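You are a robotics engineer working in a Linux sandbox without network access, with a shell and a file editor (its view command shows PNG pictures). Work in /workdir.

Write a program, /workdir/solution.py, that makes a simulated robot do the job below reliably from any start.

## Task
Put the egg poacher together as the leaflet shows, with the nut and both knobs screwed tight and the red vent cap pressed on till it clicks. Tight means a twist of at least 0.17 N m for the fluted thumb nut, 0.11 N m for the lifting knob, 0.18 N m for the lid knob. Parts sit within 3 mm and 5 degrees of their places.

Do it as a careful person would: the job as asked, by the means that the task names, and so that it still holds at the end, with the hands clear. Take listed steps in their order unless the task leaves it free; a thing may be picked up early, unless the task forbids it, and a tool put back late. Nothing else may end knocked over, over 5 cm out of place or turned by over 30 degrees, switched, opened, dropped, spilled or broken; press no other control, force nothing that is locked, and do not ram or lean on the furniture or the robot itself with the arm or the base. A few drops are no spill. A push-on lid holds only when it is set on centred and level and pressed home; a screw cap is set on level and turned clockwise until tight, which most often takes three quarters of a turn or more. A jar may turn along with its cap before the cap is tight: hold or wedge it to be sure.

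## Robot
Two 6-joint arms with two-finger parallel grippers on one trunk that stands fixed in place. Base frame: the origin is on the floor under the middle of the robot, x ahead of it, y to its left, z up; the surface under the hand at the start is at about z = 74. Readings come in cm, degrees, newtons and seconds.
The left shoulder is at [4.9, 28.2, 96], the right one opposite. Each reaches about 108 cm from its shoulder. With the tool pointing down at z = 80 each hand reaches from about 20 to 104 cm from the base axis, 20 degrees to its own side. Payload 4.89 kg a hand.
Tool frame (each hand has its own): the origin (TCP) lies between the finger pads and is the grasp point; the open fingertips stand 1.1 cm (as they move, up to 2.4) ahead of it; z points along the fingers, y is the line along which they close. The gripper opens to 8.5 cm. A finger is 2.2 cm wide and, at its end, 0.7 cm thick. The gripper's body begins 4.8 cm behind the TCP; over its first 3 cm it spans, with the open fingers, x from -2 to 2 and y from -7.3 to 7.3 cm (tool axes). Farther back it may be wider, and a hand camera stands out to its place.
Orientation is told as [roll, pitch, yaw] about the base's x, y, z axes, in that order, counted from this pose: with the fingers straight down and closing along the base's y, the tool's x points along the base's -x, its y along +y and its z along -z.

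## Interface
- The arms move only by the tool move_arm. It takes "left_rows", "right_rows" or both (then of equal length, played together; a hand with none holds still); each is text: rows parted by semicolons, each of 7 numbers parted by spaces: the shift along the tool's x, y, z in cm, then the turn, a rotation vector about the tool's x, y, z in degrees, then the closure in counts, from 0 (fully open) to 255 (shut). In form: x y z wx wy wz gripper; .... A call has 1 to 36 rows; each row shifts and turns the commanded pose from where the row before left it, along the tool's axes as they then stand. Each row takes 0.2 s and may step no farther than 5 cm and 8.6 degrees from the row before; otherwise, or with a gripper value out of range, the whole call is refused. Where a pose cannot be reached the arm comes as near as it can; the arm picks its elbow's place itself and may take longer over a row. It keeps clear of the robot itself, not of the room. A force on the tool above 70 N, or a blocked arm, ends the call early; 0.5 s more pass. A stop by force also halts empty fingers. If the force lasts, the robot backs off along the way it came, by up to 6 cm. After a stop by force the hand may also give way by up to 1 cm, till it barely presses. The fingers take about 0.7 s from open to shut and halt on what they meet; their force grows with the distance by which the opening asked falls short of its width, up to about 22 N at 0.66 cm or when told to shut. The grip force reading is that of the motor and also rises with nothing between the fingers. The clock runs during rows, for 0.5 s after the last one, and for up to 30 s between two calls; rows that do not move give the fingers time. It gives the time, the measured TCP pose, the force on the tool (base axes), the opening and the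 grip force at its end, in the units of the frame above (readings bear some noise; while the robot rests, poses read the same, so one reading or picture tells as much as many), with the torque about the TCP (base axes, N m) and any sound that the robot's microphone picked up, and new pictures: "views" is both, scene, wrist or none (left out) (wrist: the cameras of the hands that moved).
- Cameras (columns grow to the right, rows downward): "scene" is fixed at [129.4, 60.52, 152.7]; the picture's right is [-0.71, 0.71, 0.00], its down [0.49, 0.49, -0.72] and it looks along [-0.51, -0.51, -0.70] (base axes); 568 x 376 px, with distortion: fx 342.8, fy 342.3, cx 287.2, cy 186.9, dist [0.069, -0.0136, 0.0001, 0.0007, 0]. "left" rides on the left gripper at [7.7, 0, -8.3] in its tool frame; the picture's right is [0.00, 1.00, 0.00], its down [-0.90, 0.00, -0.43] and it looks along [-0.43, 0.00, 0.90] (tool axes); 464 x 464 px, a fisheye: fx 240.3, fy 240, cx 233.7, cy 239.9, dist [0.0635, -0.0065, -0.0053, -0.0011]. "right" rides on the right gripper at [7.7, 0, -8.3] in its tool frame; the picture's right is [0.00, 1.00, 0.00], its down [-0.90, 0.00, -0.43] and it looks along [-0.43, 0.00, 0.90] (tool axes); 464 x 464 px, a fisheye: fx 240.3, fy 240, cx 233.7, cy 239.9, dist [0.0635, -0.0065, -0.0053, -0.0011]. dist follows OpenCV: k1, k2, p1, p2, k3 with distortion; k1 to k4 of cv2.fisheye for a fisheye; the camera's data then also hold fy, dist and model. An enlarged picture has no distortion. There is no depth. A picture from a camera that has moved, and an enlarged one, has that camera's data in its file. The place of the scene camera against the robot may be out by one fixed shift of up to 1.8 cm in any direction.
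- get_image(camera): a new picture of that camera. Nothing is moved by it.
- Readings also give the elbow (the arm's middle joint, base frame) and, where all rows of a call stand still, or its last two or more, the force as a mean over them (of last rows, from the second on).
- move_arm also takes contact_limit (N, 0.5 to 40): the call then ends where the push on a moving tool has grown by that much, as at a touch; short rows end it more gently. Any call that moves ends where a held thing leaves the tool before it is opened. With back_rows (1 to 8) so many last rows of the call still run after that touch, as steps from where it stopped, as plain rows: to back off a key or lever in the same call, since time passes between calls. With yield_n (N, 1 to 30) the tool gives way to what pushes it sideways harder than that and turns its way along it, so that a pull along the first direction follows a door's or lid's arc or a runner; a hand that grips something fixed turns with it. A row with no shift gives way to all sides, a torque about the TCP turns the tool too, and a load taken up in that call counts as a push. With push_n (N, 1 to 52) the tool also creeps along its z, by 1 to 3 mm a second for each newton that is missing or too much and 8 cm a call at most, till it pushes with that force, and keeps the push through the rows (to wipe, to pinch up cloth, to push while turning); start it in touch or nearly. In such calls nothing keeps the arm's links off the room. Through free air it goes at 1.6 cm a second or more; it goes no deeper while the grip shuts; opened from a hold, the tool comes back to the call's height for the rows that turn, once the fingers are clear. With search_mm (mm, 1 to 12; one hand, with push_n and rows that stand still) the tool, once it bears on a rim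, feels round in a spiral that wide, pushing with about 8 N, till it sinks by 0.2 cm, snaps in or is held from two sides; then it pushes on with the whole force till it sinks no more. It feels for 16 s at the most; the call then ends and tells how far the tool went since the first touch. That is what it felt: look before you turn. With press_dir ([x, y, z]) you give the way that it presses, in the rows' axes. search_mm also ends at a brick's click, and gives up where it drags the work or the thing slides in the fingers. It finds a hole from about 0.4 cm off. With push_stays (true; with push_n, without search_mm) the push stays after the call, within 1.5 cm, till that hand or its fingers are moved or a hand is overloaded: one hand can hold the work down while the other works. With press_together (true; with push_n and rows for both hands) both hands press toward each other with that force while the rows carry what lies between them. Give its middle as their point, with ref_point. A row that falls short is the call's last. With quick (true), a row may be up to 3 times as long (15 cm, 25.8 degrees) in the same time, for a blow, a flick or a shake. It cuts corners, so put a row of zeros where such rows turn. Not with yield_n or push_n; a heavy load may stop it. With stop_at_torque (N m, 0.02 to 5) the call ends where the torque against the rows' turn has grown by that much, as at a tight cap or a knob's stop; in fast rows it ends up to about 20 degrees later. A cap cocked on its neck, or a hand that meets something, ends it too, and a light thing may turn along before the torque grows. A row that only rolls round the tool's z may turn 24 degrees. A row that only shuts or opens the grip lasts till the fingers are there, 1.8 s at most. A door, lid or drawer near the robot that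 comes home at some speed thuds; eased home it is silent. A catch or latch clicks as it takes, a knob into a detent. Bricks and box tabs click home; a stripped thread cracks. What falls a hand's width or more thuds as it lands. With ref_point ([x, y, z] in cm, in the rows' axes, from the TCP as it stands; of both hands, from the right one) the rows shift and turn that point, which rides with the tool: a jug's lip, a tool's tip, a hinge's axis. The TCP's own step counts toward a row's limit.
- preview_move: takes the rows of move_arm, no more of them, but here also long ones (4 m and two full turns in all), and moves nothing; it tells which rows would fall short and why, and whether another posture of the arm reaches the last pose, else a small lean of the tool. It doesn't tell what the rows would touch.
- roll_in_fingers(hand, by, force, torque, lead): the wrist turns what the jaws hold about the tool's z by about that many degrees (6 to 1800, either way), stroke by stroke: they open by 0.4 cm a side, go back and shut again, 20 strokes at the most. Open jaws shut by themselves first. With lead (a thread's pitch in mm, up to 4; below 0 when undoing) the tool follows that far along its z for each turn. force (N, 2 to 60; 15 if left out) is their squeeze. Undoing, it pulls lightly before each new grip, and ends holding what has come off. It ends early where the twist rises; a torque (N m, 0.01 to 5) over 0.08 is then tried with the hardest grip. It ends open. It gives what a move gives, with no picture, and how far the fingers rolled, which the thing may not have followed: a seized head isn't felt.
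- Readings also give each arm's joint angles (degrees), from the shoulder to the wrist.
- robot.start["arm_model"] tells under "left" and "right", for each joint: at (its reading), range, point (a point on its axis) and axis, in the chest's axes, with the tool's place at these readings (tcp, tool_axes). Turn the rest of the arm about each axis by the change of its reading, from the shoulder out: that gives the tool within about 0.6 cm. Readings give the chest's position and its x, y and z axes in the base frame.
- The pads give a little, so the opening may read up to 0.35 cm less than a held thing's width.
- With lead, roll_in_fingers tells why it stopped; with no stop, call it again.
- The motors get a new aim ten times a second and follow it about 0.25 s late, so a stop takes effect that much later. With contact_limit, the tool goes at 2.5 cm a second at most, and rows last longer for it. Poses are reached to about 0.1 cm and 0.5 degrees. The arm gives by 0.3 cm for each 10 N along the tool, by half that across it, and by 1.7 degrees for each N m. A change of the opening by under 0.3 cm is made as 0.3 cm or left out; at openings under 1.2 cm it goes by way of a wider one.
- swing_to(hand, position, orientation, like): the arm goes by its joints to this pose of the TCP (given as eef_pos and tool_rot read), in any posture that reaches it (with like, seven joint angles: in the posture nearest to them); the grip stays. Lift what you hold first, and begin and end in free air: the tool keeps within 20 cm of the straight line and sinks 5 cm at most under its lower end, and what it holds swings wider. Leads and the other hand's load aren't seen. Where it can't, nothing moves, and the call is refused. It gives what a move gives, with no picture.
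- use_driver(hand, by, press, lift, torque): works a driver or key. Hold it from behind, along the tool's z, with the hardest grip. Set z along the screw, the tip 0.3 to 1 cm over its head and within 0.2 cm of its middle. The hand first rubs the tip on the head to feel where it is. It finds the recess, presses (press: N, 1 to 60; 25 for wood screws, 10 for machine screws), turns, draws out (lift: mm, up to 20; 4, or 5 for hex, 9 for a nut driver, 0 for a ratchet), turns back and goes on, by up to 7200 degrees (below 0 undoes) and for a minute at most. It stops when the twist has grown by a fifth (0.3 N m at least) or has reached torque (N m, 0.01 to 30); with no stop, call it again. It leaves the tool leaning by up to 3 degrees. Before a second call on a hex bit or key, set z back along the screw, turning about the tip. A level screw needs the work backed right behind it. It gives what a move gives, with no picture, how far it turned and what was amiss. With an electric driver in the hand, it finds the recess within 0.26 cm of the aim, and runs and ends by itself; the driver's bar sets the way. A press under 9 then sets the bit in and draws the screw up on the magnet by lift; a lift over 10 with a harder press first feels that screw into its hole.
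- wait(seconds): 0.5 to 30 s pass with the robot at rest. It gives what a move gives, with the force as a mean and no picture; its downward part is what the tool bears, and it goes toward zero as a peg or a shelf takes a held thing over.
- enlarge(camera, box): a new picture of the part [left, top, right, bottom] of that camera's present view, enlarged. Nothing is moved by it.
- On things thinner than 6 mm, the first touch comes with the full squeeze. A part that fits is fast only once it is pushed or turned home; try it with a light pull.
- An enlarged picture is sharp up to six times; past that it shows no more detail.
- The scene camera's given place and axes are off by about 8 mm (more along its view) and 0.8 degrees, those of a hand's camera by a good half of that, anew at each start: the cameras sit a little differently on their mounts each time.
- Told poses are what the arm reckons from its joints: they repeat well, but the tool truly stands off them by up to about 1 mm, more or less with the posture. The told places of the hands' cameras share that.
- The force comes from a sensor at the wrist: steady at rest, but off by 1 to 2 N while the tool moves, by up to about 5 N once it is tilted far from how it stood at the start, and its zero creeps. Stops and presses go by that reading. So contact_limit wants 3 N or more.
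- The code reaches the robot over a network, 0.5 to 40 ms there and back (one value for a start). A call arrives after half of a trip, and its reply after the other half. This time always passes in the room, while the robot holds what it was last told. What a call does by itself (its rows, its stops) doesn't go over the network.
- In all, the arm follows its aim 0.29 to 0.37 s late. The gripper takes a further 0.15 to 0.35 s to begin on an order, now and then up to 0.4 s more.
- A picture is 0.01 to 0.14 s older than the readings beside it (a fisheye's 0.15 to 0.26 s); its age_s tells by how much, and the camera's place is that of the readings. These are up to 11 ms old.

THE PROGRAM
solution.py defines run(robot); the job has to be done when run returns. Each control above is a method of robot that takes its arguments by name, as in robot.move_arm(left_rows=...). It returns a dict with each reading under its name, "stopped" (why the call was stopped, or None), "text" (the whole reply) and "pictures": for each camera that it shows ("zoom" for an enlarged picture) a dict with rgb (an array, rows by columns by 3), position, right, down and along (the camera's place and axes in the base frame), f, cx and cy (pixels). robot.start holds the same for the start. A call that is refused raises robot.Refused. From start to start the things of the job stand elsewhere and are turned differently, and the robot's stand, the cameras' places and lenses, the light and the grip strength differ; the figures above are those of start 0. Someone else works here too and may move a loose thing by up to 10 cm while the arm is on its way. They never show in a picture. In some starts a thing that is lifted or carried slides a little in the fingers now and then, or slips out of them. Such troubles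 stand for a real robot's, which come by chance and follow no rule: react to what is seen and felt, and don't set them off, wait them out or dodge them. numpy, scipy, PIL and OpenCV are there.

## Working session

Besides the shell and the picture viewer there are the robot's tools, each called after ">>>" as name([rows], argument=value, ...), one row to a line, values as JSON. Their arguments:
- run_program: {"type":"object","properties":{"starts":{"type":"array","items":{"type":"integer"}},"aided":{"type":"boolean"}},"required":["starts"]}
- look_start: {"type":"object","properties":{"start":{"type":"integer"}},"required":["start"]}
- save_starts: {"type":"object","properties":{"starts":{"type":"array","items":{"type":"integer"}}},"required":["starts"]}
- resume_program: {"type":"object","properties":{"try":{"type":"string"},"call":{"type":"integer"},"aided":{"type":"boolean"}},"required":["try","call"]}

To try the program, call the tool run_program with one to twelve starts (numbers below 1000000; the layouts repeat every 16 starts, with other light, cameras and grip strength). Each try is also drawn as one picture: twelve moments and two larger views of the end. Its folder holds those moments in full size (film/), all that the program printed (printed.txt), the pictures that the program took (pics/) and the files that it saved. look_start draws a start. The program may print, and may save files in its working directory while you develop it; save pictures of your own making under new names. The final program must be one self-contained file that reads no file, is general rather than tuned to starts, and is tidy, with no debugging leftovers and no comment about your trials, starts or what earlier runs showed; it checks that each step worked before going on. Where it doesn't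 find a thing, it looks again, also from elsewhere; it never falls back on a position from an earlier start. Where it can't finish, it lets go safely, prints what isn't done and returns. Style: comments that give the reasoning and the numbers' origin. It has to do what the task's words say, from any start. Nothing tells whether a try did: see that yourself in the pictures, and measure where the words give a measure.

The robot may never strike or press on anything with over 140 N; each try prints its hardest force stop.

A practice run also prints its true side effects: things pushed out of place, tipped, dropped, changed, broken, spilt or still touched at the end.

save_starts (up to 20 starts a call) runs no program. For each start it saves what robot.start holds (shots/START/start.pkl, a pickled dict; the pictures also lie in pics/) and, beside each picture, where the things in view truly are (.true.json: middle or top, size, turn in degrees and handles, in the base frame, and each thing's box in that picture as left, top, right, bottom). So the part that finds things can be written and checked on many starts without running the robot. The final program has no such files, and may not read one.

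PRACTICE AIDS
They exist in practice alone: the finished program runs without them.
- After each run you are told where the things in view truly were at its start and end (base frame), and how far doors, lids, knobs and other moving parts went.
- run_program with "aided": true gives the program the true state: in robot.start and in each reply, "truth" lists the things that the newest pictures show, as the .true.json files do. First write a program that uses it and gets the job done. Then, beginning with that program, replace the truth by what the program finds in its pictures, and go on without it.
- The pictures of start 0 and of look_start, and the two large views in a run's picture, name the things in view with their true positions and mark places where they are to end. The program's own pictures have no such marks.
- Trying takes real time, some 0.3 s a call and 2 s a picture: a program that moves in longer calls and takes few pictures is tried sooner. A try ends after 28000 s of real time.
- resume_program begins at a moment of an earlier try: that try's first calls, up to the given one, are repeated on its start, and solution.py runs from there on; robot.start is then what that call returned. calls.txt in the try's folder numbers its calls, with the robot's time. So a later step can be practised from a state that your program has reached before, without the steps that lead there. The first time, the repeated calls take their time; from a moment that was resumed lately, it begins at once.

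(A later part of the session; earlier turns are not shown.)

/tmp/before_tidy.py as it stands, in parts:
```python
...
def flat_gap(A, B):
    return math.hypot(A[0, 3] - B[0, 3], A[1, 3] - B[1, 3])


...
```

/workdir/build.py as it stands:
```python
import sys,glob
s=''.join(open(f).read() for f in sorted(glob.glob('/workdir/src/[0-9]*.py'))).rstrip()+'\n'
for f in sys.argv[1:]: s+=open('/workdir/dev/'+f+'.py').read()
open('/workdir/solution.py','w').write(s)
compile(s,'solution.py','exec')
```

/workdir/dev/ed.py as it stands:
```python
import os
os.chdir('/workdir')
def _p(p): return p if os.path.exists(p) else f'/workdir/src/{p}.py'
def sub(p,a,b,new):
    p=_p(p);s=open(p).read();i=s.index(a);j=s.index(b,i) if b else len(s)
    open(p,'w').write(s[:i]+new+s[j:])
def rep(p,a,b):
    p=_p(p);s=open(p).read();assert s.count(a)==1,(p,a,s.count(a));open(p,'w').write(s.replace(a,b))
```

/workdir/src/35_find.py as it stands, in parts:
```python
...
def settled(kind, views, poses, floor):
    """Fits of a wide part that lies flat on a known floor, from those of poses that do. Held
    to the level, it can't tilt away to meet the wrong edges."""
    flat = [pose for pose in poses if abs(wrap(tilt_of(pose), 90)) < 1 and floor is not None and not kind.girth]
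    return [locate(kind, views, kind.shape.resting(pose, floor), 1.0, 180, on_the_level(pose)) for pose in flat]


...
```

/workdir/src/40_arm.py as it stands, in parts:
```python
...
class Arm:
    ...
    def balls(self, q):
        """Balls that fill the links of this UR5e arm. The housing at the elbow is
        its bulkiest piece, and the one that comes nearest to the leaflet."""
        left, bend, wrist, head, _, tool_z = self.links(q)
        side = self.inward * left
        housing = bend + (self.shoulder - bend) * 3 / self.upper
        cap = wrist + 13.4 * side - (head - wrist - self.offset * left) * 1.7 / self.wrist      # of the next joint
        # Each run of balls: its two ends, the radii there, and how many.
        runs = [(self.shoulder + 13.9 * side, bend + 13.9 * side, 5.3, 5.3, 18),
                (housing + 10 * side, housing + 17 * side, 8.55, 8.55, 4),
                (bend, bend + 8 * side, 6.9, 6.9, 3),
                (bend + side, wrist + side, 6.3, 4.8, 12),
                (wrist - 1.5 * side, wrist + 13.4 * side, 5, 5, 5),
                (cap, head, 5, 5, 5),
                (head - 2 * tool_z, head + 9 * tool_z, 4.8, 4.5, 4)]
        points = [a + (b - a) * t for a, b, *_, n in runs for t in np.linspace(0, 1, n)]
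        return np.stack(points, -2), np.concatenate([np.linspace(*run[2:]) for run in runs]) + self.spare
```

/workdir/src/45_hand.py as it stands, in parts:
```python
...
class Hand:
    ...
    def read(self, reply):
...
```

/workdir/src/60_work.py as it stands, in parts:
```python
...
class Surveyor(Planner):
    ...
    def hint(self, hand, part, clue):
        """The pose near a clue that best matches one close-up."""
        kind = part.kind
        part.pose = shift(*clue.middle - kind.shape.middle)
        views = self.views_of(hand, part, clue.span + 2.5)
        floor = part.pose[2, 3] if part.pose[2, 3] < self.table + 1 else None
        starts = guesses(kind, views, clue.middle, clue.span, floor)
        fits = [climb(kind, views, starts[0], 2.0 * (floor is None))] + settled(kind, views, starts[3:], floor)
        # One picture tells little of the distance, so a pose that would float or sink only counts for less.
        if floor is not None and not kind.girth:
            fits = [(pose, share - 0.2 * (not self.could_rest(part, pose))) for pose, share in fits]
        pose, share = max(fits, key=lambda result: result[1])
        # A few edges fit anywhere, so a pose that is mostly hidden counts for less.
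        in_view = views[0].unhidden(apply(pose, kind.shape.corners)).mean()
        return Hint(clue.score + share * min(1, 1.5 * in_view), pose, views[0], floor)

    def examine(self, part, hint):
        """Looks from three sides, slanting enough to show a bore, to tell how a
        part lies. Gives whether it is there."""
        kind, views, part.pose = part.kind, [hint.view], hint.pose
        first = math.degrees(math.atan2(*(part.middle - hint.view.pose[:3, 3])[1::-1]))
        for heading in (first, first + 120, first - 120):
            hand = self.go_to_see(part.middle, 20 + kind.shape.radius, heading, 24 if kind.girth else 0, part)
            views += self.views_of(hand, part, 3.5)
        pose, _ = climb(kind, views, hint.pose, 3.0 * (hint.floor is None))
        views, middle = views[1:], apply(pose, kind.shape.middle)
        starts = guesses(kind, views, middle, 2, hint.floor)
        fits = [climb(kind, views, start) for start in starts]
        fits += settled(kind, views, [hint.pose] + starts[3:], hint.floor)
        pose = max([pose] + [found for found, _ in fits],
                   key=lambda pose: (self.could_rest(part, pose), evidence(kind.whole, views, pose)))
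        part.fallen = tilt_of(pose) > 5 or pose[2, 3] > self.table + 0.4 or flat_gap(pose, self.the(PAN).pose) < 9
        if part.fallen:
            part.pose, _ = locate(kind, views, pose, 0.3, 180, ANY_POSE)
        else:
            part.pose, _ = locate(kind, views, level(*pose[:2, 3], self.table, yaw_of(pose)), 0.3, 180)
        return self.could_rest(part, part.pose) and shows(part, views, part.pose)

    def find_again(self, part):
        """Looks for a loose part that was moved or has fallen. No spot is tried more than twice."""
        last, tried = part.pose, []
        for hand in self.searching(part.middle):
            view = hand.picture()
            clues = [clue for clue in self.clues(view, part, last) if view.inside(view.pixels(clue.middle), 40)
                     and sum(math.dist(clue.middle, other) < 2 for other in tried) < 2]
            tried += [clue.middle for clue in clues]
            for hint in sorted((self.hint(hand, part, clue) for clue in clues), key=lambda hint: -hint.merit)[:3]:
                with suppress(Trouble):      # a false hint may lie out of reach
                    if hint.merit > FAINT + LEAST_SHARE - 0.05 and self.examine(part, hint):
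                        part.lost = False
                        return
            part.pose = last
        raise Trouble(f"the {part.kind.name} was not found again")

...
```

```bash
cd /workdir; python3 - <<'E'
exec(open('/workdir/dev/ed.py').read())
rep('60_work','settled(kind, views, starts[3:], floor)','settled(kind, views, starts, floor)')
rep('60_work','[hint.pose] + starts[3:]','[hint.pose] + starts')
rep('60_work','''            for hint in sorted((self.hint(hand, part, clue) for clue in clues), key=lambda hint: -hint.merit)[:3]:
''','''            hints = [self.hint(hand, part, clue) for clue in clues]
            for hint in sorted(hints, key=lambda hint: flat_gap(hint.pose, last) / 100 - hint.merit)[:3]:
''')
rep('60_work','''        """Looks for a loose part that was moved or has fallen. No spot is tried more than twice."""''',
'''        """Looks for a loose part that was moved or has fallen, first at the likeliest
        and nearest spots. No spot is tried more than twice."""''')
rep('40_arm','''        cap = wrist + 13.4 * side - (head - wrist - self.offset * left) * 1.7 / self.wrist      # of the next joint
''','''        link = (head - wrist - self.offset * left) / self.wrist
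''')
rep('40_arm','(cap, head, 5, 5, 5),','(wrist + 13.4 * side - 1.7 * link, head, 5, 5, 5),')
E
python3 build.py hook st tr x2; echo 038_start79/state_103.pkl > dev/resume.txt; ls runs/038_start79/*.pkl runs/040_start73/*.pkl; grep -n "^FIND handle" -B2 runs/040_start73/log.txt | cut -c1-150
```

```text
runs/038_start79/state_103.pkl
runs/038_start79/state_122.pkl
runs/038_start79/state_163.pkl
runs/038_start79/state_637.pkl
runs/038_start79/state_686.pkl
runs/038_start79/state_748.pkl
runs/040_start73/state_102.pkl
runs/040_start73/state_127.pkl
runs/040_start73/state_152.pkl
runs/040_start73/state_209.pkl
runs/040_start73/state_246.pkl
runs/040_start73/state_282.pkl
runs/040_start73/state_424.pkl
runs/040_start73/state_446.pkl
runs/040_start73/state_461.pkl
runs/040_start73/state_479.pkl
runs/040_start73/state_532.pkl
1:FIND handle
--
53-    ev (83.84 10.00 73.99 y90.0 t0.0) 1352 0.82
54-TROUBLE in take : the handle was not gripped
55:FIND handle
--
104-  #152 t300.9 wait {'seconds': 1}  
105-TROUBLE in take : the handle has slipped out of the fingers
106:FIND handle
--
344-  #282 t631.8 wait {'seconds': 1}  
345-TROUBLE in insert : the handle has slipped out of the fingers
346:FIND handle
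--
660-    ev (76.02 63.25 73.99 y125.8 t0.0) 1160 0.96
661-TROUBLE in take : the handle was not gripped
662:FIND handle
--
707-    ev (76.02 63.29 73.99 y125.8 t0.0) 1182 0.96
708-TROUBLE in take : the handle was not gripped
709:FIND handle
--
745-    ev (95.98 77.51 75.48 y-169.9 t97.2) -99 0.40
746-TROUBLE in take : the handle is not where it was
747:FIND handle
--
784-  #479 t1201.4 move_arm7  l p[94.3 77.73 82.63] r[-6.9 -22.6 2.7] F[0.5 -0.1 -1.2] T[0.0 0.05 -0.01] op2.69 
785-TROUBLE in take : the handle was not gripped
786:FIND handle
--
906-    ev (76.01 63.27 73.99 y125.8 t0.0) 1176 0.96
907-TROUBLE in take : the handle was not gripped
908:FIND handle
```

>>> resume_program(try="038_start79", call=103)

```text
start 79: the program ran to its end; ended at 650 s after 219 calls; force stops 0; side effects: none; picture: runs/041_start79/film.png
truly, at the start (base frame, cm): poacher pan middle [79.0, -2.2, 77.5], turned 90.0 degrees; pan handle middle [97.0, -4.9, 74.8], turned -102.0 degrees; three-armed trivet middle [53.1, 40.7, 76.9], turned -118.0 degrees; cup plate middle [53.3, -35.4, 74.9], turned 2.0 degrees; poaching cup middle [66.9, 7.6, 76.4], turned 164.0 degrees; poaching cup middle [101.5, 14.1, 76.4], turned 81.0 degrees; poaching cup middle [78.8, 29.5, 76.4], turned 118.0 degrees; poaching cup middle [97.5, 26.0, 76.4], turned 115.0 degrees; poacher lid middle [92.7, -29.8, 77.4], turned -170.0 degrees; finger guard middle [71.7, -27.0, 74.6], turned 128.0 degrees; fluted thumb nut middle [99.5, 42.8, 75.2], turned 20.0 degrees; lifting knob middle [72.6, 37.5, 75.2], turned -145.0 degrees; lid knob middle [69.9, -42.3, 75.5], turned -144.0 degrees; vent cap middle [82.8, 21.7, 74.8], turned -8.0 degrees; leaflet middle [50.7, -1.4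, 87.3], turned 90.0 degrees
truly, at the end (base frame, cm): poacher pan middle [78.9, -2.1, 77.5], turned 90.0 degrees; pan handle middle [78.8, 13.9, 79.4], turned 91.0 degrees; three-armed trivet middle [53.1, 40.7, 76.9], turned -118.0 degrees; cup plate middle [53.3, -35.4, 74.9], turned 2.0 degrees; poaching cup middle [66.9, 7.6, 76.4], turned 164.0 degrees; poaching cup middle [101.5, 14.1, 76.4], turned 81.0 degrees; poaching cup middle [78.8, 29.5, 76.4], turned 118.0 degrees; poaching cup middle [97.5, 26.0, 76.4], turned 115.0 degrees; poacher lid middle [84.8, -29.1, 77.4], turned -171.0 degrees; finger guard middle [71.7, -27.0, 74.6], turned 128.0 degrees; fluted thumb nut middle [78.9, 8.7, 81.4], turned 8.0 degrees; lifting knob middle [72.6, 37.5, 75.2], turned -145.0 degrees; lid knob middle [69.9, -42.3, 75.5], turned -144.0 degrees; vent cap middle [82.8, 21.7, 74.8], turned -8.0 degrees
Trying again, since the handle has slid in the fingers.
Trying again, since the handle has slid in the fingers.
assembled
```

```bash
cd /workdir; grep -v "^  #" runs/041_start79/log.txt | cut -c1-200 | head -90; echo 040_start73/state_282.pkl > dev/resume.txt
```

```text
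FIND handle
CLUES [42.8 11.  74.8]2.5:0.60 [42.9 11.2 75. ]2.5:0.60 [64.4 25.1 74.8]2.5:0.55 [37.4 23.9 74.8]2.5:0.43 [55.4 15.2 74.8]2.5:0.32 [51.4 21.6 85.8]2.5:0.32 [64.4 24.5 74.8]8.0:0.20 (0s)
see settled handle (40.49 18.76 73.98 y-91.5 t0.0) moved [15.58 -0.19 0.00 0.00 0.00 178.50] share 0.41
see settled handle (39.55 2.81 75.37 y90.0 t90.0) moved [-0.37 0.00 0.03 0.00 0.04 0.00] share 0.26
hint (42.12 4.44 78.56 y108.0 t46.0) 1.05 (2s)
see settled handle (39.96 17.69 74.23 y-88.6 t0.0) moved [14.80 0.42 0.00 -0.00 -0.00 -178.57] share 0.44
see settled handle (39.63 2.93 75.62 y90.1 t90.0) moved [-0.46 0.00 0.03 0.00 0.07 0.00] share 0.27
hint (39.96 17.69 74.23 y-88.6 t0.0) 1.04 (4s)
see settled handle (62.60 32.66 73.98 y-75.5 t0.0) moved [15.10 0.29 0.00 -0.00 -0.00 -177.49] share 0.96
see settled handle (62.60 32.66 73.98 y-75.5 t0.0) moved [15.10 0.29 0.00 -0.00 -0.00 -177.49] share 0.96
see settled handle (64.61 18.46 75.37 y103.2 t90.0) moved [0.10 0.00 0.37 -0.00 1.18 0.00] share 0.29
hint (62.60 32.66 73.98 y-75.5 t0.0) 1.52 (3s)
see settled handle (51.05 5.52 73.98 y54.6 t0.0) moved [-0.77 -1.18 0.00 0.00 0.00 6.59] share 0.33
see settled handle (49.58 6.79 73.77 y144.0 t90.3) moved [0.19 -1.60 0.34 0.18 -1.67 12.00] share 0.65
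hint (49.58 6.79 73.77 y144.0 t90.3) 0.44 (3s)
hint (45.52 13.34 88.36 y50.5 t42.1) 0.90 (3s)
see settled handle (62.57 32.66 73.98 y-75.5 t0.0) moved [15.21 0.27 0.00 -0.00 -0.00 -177.49] share 1.00
see settled handle (62.57 32.66 73.98 y-75.5 t0.0) moved [15.21 0.27 0.00 -0.00 -0.00 -177.49] share 1.00
see settled handle (62.21 32.53 74.57 y-168.0 t90.0) moved [16.04 -0.80 0.83 -0.42 0.02 174.00] share 0.58
hint (62.57 32.66 73.98 y-75.5 t0.0) 1.20 (6s)
EXAMINE (62.60 32.66 73.98 y-75.5 t0.0)
see settled handle (62.63 32.65 73.98 y-75.5 t0.0) moved [0.01 0.03 0.00 0.00 0.00 0.04] share 0.94
see settled handle (62.63 32.65 73.98 y-75.4 t0.0) moved [15.60 0.32 0.00 -0.00 -0.00 -177.45] share 0.94
see settled handle (62.63 32.65 73.98 y-75.4 t0.0) moved [15.60 -0.49 0.00 0.00 0.00 176.55] share 0.94
see settled handle (62.63 32.65 73.98 y-75.4 t0.0) moved [15.60 0.32 0.00 -0.00 -0.00 -177.45] share 0.94
see settled handle (65.62 17.29 75.37 y102.1 t90.0) moved [-0.53 0.00 0.08 -0.00 0.12 0.00] share 0.22
    ev (62.58 32.62 73.92 y-75.4 t2.0) 1357 0.88
    ev (66.33 17.80 73.87 y104.8 t6.4) -125 0.46
    ev (66.27 17.79 73.79 y104.6 t7.3) -97 0.47
    ev (66.77 17.82 74.32 y105.7 t11.0) -279 0.43
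    ev (66.33 17.80 73.87 y104.8 t6.4) -125 0.46
    ev (65.49 17.32 74.44 y109.5 t74.5) -718 0.33
    ev (62.63 32.65 73.98 y-75.5 t0.0) 1408 0.89
    ev (62.63 32.65 73.98 y-75.4 t0.0) 1408 0.89
    ev (62.63 32.65 73.98 y-75.4 t0.0) 1408 0.89
    ev (62.63 32.65 73.98 y-75.4 t0.0) 1408 0.89
    ev (65.62 17.29 75.37 y102.1 t90.0) -998 0.24
see examine handle (62.63 32.65 73.98 y-75.4 t0.0) moved [0.00 -0.00 0.00 0.00 0.00 0.00] share 0.94
    ev (62.63 32.65 73.98 y-75.4 t0.0) 1328 0.97
EXAMINED True (62.63 32.65 73.98 y-75.4 t0.0) fallen False (22s)
FOUND (62.63 32.65 73.98 y-75.4 t0.0) (44s)
STEP 0 handle call 118 t 199.6
TAKE handle (62.63 32.65 73.98 y-75.4 t0.0) left lean 0 cost 0.0 width 2.45 fits True draw None
see seize handle (62.62 32.60 73.98 y-75.5 t0.0) moved [0.05 -0.02 0.00 0.00 0.00 -0.02] share 0.97
    ev (62.62 32.60 73.98 y-75.5 t0.0) 375 0.97
see seize handle (62.56 32.55 73.98 y-75.2 t0.0) moved [0.03 -0.07 0.00 0.00 0.00 0.28] share 0.78
hold vs grip [0.03 0.07 -0.05 -0.40 -0.10 0.41] bias [-0.02 -0.00 0.06 0.00 0.22 0.00] share 0.80 (16s)
slid 0.95 hold vs grip [0.02 0.05 0.15 -0.41 3.27 -1.09] (1s)
TROUBLE in insert : the handle has slid in the fingers
STAND 1 takes, cost 0.8 (60.48 31.69 74.17 y-61.6 t10.0) (0s)
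PUT handle (60.48 31.69 74.17 y-61.6 t10.0) left lean 7
slid 0.07 hold vs grip [0.05 0.05 -0.08 -0.40 -0.21 0.53] (0s)
LOWERED handle left -0.10 push -0.2 (7s)
FIND handle
CLUES [63.3 24.9 74.8]2.5:0.60 [50.1 18.6 74.8]2.5:0.57 [50.2 18.7 75. ]2.5:0.57 [51.1 19.8 78.3]2.5:0.57 [42.9  7.5 74.8]2.5:0.51 [43.   7.8 75. ]2.5:0.51 [37.2 21.6 74.8]2.5:0.43 [64.2 24.9 74.8]8.0
see settled handle (66.02 17.74 75.37 y120.1 t90.0) moved [-0.04 0.00 -0.02 0.00 0.14 0.00] share 0.36
see settled handle (59.71 31.66 73.98 y-59.8 t0.0) moved [14.98 -0.02 0.00 -0.00 -0.00 -179.82] share 0.98
see settled handle (66.02 17.74 75.37 y120.1 t90.0) moved [-0.04 0.00 -0.02 0.00 0.14 0.00] share 0.36
hint (59.71 31.66 73.98 y-59.8 t0.0) 1.58 (2s)
see settled handle (42.68 18.89 73.98 y-1.5 t0.0) moved [-0.10 0.26 0.00 0.00 0.00 -1.54] share 0.41
see settled handle (42.68 18.89 73.98 y-1.5 t0.0) moved [-0.10 0.26 0.00 0.00 0.00 -1.54] share 0.41
see settled handle (42.99 20.30 75.37 y-0.1 t90.0) moved [0.21 0.00 0.10 -0.00 -0.12 -0.00] share 0.36
hint (42.80 18.49 74.31 y-1.6 t16.3) 1.15 (3s)
see settled handle (42.77 18.97 74.23 y-1.5 t0.0) moved [-0.09 0.26 0.00 0.00 0.00 -1.52] share 0.43
see settled handle (42.77 18.97 74.23 y-1.5 t0.0) moved [-0.09 0.26 0.00 0.00 0.00 -1.52] share 0.43
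see settled handle (43.08 20.38 75.62 y-0.1 t90.0) moved [0.22 0.00 0.10 -0.00 -0.09 -0.00] share 0.38
hint (42.90 18.56 74.53 y-1.6 t15.8) 1.14 (4s)
hint (42.96 20.59 73.49 y0.7 t26.3) 1.09 (3s)
see settled handle (39.83 16.65 73.98 y-88.6 t0.0) moved [15.93 -0.30 0.00 0.00 0.00 175.44] share 0.43
see settled handle (39.21 -1.10 75.37 y89.8 t90.0) moved [-0.33 0.00 -0.40 -0.00 -0.19 -0.00] share 0.30
hint (39.83 16.65 73.98 y-88.6 t0.0) 0.94 (3s)
see settled handle (39.95 15.87 74.23 y-88.6 t0.0) moved [14.91 -0.24 0.00 0.00 0.00 175.41] share 0.47
see settled handle (39.74 14.98 75.62 y-153.1 t90.0) moved [14.51 0.00 0.06 -2.40 0.00 179.98] share 0.30
hint (39.95 15.87 74.23 y-88.6 t0.0) 0.98 (3s)
see settled handle (27.40 18.19 73.98 y19.8 t0.0) moved [0.12 -0.07 0.00 0.00 0.00 1.77] share 0.22
see settled handle (30.63 14.84 75.37 y37.7 t90.0) moved [-0.43 0.00 0.10 0.00 1.74 0.00] share 0.32
hint (31.35 22.11 74.76 y21.7 t43.0) 0.79 (3s)
see settled handle (59.68 31.66 73.98 y-59.9 t0.0) moved [14.96 -0.06 0.00 -0.00 -0.00 -179.85] share 1.00
see settled handle (58.17 31.24 75.37 y-122.9 t90.0) moved [15.53 0.00 -0.01 1.37 0.00 179.99] share 0.45
hint (59.68 31.66 73.98 y-59.9 t0.0) 1.20 (8s)
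EXAMINE (59.71 31.66 73.98 y-59.8 t0.0)
see settled handle (59.71 31.67 73.98 y-59.7 t0.0) moved [-0.01 0.01 0.00 0.00 0.00 0.10] share 0.91
see settled handle (59.71 31.67 73.98 y-59.7 t0.0) moved [15.60 0.01 0.00 -0.00 -0.00 -179.72] share 0.90
see settled handle (59.71 31.67 73.98 y-59.7 t0.0) moved [15.56 -0.80 0.00 0.00 0.00 174.28] share 0.91
see settled handle (59.71 31.67 73.98 y-59.7 t0.0) moved [15.60 0.01 0.00 -0.00 -0.00 -179.72] share 0.90
see settled handle (59.10 31.22 75.37 y-123.2 t90.0) moved [15.52 0.00 0.01 -0.23 0.00 180.00] share 0.27
    ev (59.68 31.65 73.95 y-59.7 t1.5) 1655 0.92
    ev (67.35 18.51 73.92 y120.4 t2.4) -164 0.45
    ev (67.80 18.50 74.37 y121.9 t10.6) -195 0.46
    ev (67.66 18.25 74.00 y121.1 t1.0) -100 0.49
```

>>> resume_program(try="040_start73", call=282)

```text
start 73: the program ran to its end; ended at 1289 s after 301 calls; force stops 0; side effects: none; picture: runs/042_start73/film.png
truly, at the start (base frame, cm): poacher pan middle [84.0, 12.8, 77.5], turned 90.0 degrees; pan handle middle [102.1, 22.1, 74.8], turned 60.0 degrees; three-armed trivet middle [58.1, 54.6, 76.9], turned -28.0 degrees; cup plate middle [57.0, -20.8, 74.9], turned -90.0 degrees; poaching cup middle [70.3, 26.2, 76.4], turned 165.0 degrees; poaching cup middle [85.4, 31.1, 76.4], turned -93.0 degrees; poaching cup middle [98.2, 43.9, 76.4], turned 61.0 degrees; poaching cup middle [76.1, 63.3, 76.4], turned 126.0 degrees; poacher lid middle [86.8, -15.7, 77.4], turned -25.0 degrees; finger guard middle [68.8, 3.6, 74.6], turned -117.0 degrees; fluted thumb nut middle [80.3, 41.1, 75.2], turned -125.0 degrees; lifting knob middle [97.7, 55.9, 75.2], turned 124.0 degrees; lid knob middle [77.7, -36.7, 75.5], turned -59.0 degrees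; vent cap middle [101.1, 7.0, 74.8], turned -66.0 degrees; leaflet middle [54.1, 14.0, 87.3], turned 90.0 degrees
truly, at the end (base frame, cm): poacher pan middle [83.9, 12.9, 77.5], turned 90.0 degrees; pan handle middle [83.9, 29.0, 79.4], turned 90.0 degrees; three-armed trivet middle [58.1, 54.6, 76.9], turned -28.0 degrees; cup plate middle [57.0, -20.8, 74.9], turned -90.0 degrees; poaching cup middle [70.3, 26.2, 76.4], turned 165.0 degrees; poaching cup middle [83.8, 54.6, 76.4], turned -89.0 degrees; poaching cup middle [98.2, 43.9, 76.4], turned 61.0 degrees; poaching cup middle [76.1, 63.3, 76.4], turned 126.0 degrees; poacher lid middle [86.8, -15.7, 77.4], turned -25.0 degrees; finger guard middle [68.8, 3.6, 74.6], turned -117.0 degrees; fluted thumb nut middle [83.9, 23.7, 81.4], turned -113.0 degrees; lifting knob middle [97.7, 55.9, 75.2], turned 124.0 degrees; lid knob middle [77.7, -36.7, 75.5], turned -59.0 degrees; vent cap middle [101.1, 7.0, 74.8], turned -66.0 degrees
Trying again, since the handle is not where it was.
Trying again, since the handle has slid in the fingers.
Trying again, since the handle is not where it was.
Trying again, since the handle has slid in the fingers.
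assembled
```

```bash
cd /workdir; grep -v "^  #\|^    ev\|^hint\|^CLUES\|see settled" runs/042_start73/log.txt | cut -c1-200 | head -90
```

```text
FIND handle
EXAMINE (95.66 13.11 73.99 y45.1 t0.0)
see examine handle (95.59 13.16 73.99 y45.2 t0.0) moved [-0.02 0.13 0.00 0.00 0.00 0.05] share 0.86
EXAMINED True (95.59 13.16 73.99 y45.2 t0.0) fallen False (18s)
FOUND (95.59 13.16 73.99 y45.2 t0.0) (37s)
STEP 0 handle call 296 t 671.8
STAND 4 takes, cost 6.2 (69.94 49.95 73.99 y-74.8 t0.0) (0s)
TAKE handle (95.59 13.16 73.99 y45.2 t0.0) left lean 23 cost 1.9 width 2.45 fits False draw [0. 3.]
see seize handle (95.59 13.11 73.99 y45.2 t0.0) moved [-0.03 -0.03 0.00 0.00 0.00 0.00] share 0.90
see seize handle (96.65 14.44 73.99 y44.1 t0.0) moved [1.68 0.18 0.00 0.00 0.00 -1.16] share 1.00
hold vs grip [1.62 -0.27 -0.49 -0.42 -0.18 -1.05] bias [0.00 -0.00 -0.01 0.00 0.01 -0.01] share 1.00 (18s)
PUT handle (69.94 49.95 73.99 y-74.8 t0.0) left lean 22
slid 0.83 hold vs grip [2.42 -0.26 -0.62 -0.42 -0.13 -1.27] (1s)
LOWERED handle left 0.16 push 1.4 (7s)
see put_down handle (69.47 51.73 73.99 y-75.3 t0.0) moved [-1.79 -0.01 0.00 0.00 0.00 -0.44] share 0.53
TROUBLE in put_down : the handle is not where it was
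FIND handle
EXAMINE (69.28 52.44 73.99 y-75.4 t0.0)
see examine handle (69.33 52.41 73.99 y-75.4 t0.0) moved [0.01 0.02 0.00 0.00 0.00 0.02] share 0.88
EXAMINED True (69.33 52.41 73.99 y-75.4 t0.0) fallen False (22s)
FOUND (69.33 52.41 73.99 y-75.4 t0.0) (40s)
STEP 0 handle call 328 t 749.6
TAKE handle (69.33 52.41 73.99 y-75.4 t0.0) left lean 0 cost 0.0 width 2.45 fits True draw None
see seize handle (69.32 52.32 73.99 y-75.3 t0.0) moved [0.08 -0.04 0.00 0.00 0.00 0.11] share 0.87
see seize handle (69.29 52.31 73.99 y-74.9 t0.0) moved [0.00 -0.03 0.00 0.00 0.00 0.38] share 0.78
hold vs grip [0.03 0.02 -0.04 -0.20 -0.00 0.32] bias [-0.01 0.00 0.03 0.00 0.17 0.02] share 0.78 (15s)
slid 0.73 hold vs grip [0.28 0.01 0.17 -0.21 1.65 -1.34] (1s)
TROUBLE in insert : the handle has slid in the fingers
STAND 1 takes, cost 0.9 (71.74 34.63 73.99 y88.2 t0.0) (0s)
PUT handle (71.74 34.63 73.99 y88.2 t0.0) left lean 2
slid 0.73 hold vs grip [0.27 0.02 0.15 -0.21 1.69 -1.41] (1s)
LOWERED handle left 0.26 push 1.2 (8s)
FIND handle
EXAMINE (71.74 34.38 73.99 y89.3 t0.0)
see examine handle (71.77 34.39 73.99 y89.3 t0.0) moved [0.03 -0.01 0.00 0.00 0.00 -0.01] share 0.91
EXAMINED True (71.77 34.39 73.99 y89.3 t0.0) fallen False (20s)
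FOUND (71.77 34.39 73.99 y89.3 t0.0) (54s)
STEP 0 handle call 361 t 836.1
TAKE handle (71.77 34.39 73.99 y89.3 t0.0) left lean 0 cost 0.0 width 2.45 fits True draw None
see seize handle (71.88 34.84 73.99 y88.1 t0.0) moved [0.45 -0.11 0.00 0.00 0.00 -1.22] share 0.02
TROUBLE in take : the handle is not where it was
FIND handle
EXAMINE (66.76 39.41 73.99 y88.8 t0.0)
see examine handle (66.77 39.41 73.99 y88.7 t0.0) moved [0.00 -0.02 0.00 0.00 0.00 -0.03] share 0.90
EXAMINED True (66.77 39.41 73.99 y88.7 t0.0) fallen False (19s)
FOUND (66.77 39.41 73.99 y88.7 t0.0) (64s)
STEP 0 handle call 381 t 902.0
TAKE handle (66.77 39.41 73.99 y88.7 t0.0) left lean 0 cost 0.0 width 2.45 fits True draw None
see seize handle (66.82 39.50 73.99 y88.9 t0.0) moved [0.09 -0.05 0.00 0.00 0.00 0.21] share 0.85
see seize handle (66.90 39.51 73.99 y89.5 t0.0) moved [0.01 -0.08 0.00 0.00 0.00 0.60] share 0.73
hold vs grip [-0.04 -0.05 0.01 0.00 -0.10 0.18] bias [-0.01 0.00 0.02 0.00 0.15 0.03] share 0.73 (16s)
slid 0.05 hold vs grip [-0.02 -0.03 0.04 0.00 -0.35 0.07] (1s)
see insert pan (83.89 10.03 73.99 y90.1 t0.0) moved [0.03 -0.05 0.00 0.00 0.00 0.14] share 0.76
LOWERED handle left 0.81 push -0.4 (7s)
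slid 0.43 hold vs grip [0.20 -0.03 0.22 0.00 -1.67 0.09] (1s)
see insert pan (83.87 10.08 73.99 y90.0 t0.0) moved [0.05 0.02 0.00 0.00 0.00 -0.13] share 0.75
LOWERED handle left 1.36 push 0.9 (6s)
slid 2.52 hold vs grip [0.40 0.00 -0.12 -0.01 -11.60 -0.15] (1s)
TROUBLE in insert : the handle has slid in the fingers
STAND 1 takes, cost 1.0 (71.94 34.63 73.99 y89.6 t0.0) (0s)
PUT handle (71.94 34.63 73.99 y89.6 t0.0) left lean 12
slid 2.54 hold vs grip [0.40 -0.04 -0.11 0.02 -11.75 0.17] (1s)
LOWERED handle left -0.06 push 1.6 (7s)
FIND handle
EXAMINE (71.86 34.82 73.99 y89.0 t0.0)
see examine handle (71.90 34.85 73.99 y89.0 t0.0) moved [-0.00 -0.01 0.00 0.00 0.00 0.00] share 0.90
EXAMINED True (71.90 34.85 73.99 y89.0 t0.0) fallen False (22s)
FOUND (71.90 34.85 73.99 y89.0 t0.0) (55s)
STEP 0 handle call 431 t 1013.3
TAKE handle (71.90 34.85 73.99 y89.0 t0.0) left lean 0 cost 0.0 width 2.45 fits True draw None
see seize handle (71.91 34.91 73.99 y88.9 t0.0) moved [0.06 -0.01 0.00 0.00 0.00 -0.04] share 0.90
see seize handle (71.91 34.93 73.99 y88.9 t0.0) moved [0.01 0.00 0.00 0.00 0.00 -0.04] share 0.80
hold vs grip [-0.01 -0.00 0.00 0.00 0.10 -0.03] bias [-0.01 0.00 0.04 -0.00 0.24 0.00] share 0.81 (18s)
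slid 0.10 hold vs grip [0.05 -0.01 -0.03 0.00 0.42 0.00] (1s)
see insert pan (83.86 10.08 73.99 y90.0 t0.0) moved [0.01 0.01 0.00 0.00 0.00 0.02] share 0.76
LOWERED handle left 2.20 push 0.3 (5s)
slid 0.06 hold vs grip [0.04 -0.02 -0.02 0.00 0.27 0.03] (1s)
see insert pan (83.86 10.07 73.99 y90.0 t0.0) moved [-0.01 0.01 0.00 0.00 0.00 -0.03] share 0.76
LOWERED handle left 2.35 push 1.3 (5s)
slid 0.05 hold vs grip [0.04 -0.01 0.00 0.00 0.04 -0.00] (1s)
see insert pan (83.88 10.09 73.99 y90.0 t0.0) moved [0.01 -0.02 0.00 0.00 0.00 0.02] share 0.75
LOWERED handle left -0.02 push 1.0 (9s)
see see_seated pan (83.87 10.08 73.99 y89.9 t0.0) moved [-0.01 0.01 0.00 0.00 0.00 -0.07] share 0.66
see see_seated handle (83.78 21.15 78.96 y89.0 t5.5) moved [-0.03 0.11 0.36 -0.01 5.51 -0.89] share 0.95
INSPECT handle [-0.03 0.11 0.00 0.00 0.00 -0.89] -> None (4s)
STEP 1 nut call 470 t 1085.7
TAKE nut (80.11 41.01 73.99 y8.9 t0.0) left lean 0 cost 0.0 width 2.45 fits True draw None
see seize nut (80.29 41.03 73.99 y10.6 t0.0) moved [0.18 -0.01 0.00 0.00 0.00 1.73] share 0.70
see seize nut (80.30 41.04 73.99 y9.4 t0.0) moved [0.01 0.00 0.00 0.00 0.00 -1.16] share 0.83
hold vs grip [-0.01 -0.03 0.00 -0.10 -0.20 -1.06] bias [0.03 -0.01 -0.04 0.06 0.16 -0.00] share 0.95 (9s)
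```

```bash
cd /workdir; python3 build.py hook st tr
```

```text
(no output)
```

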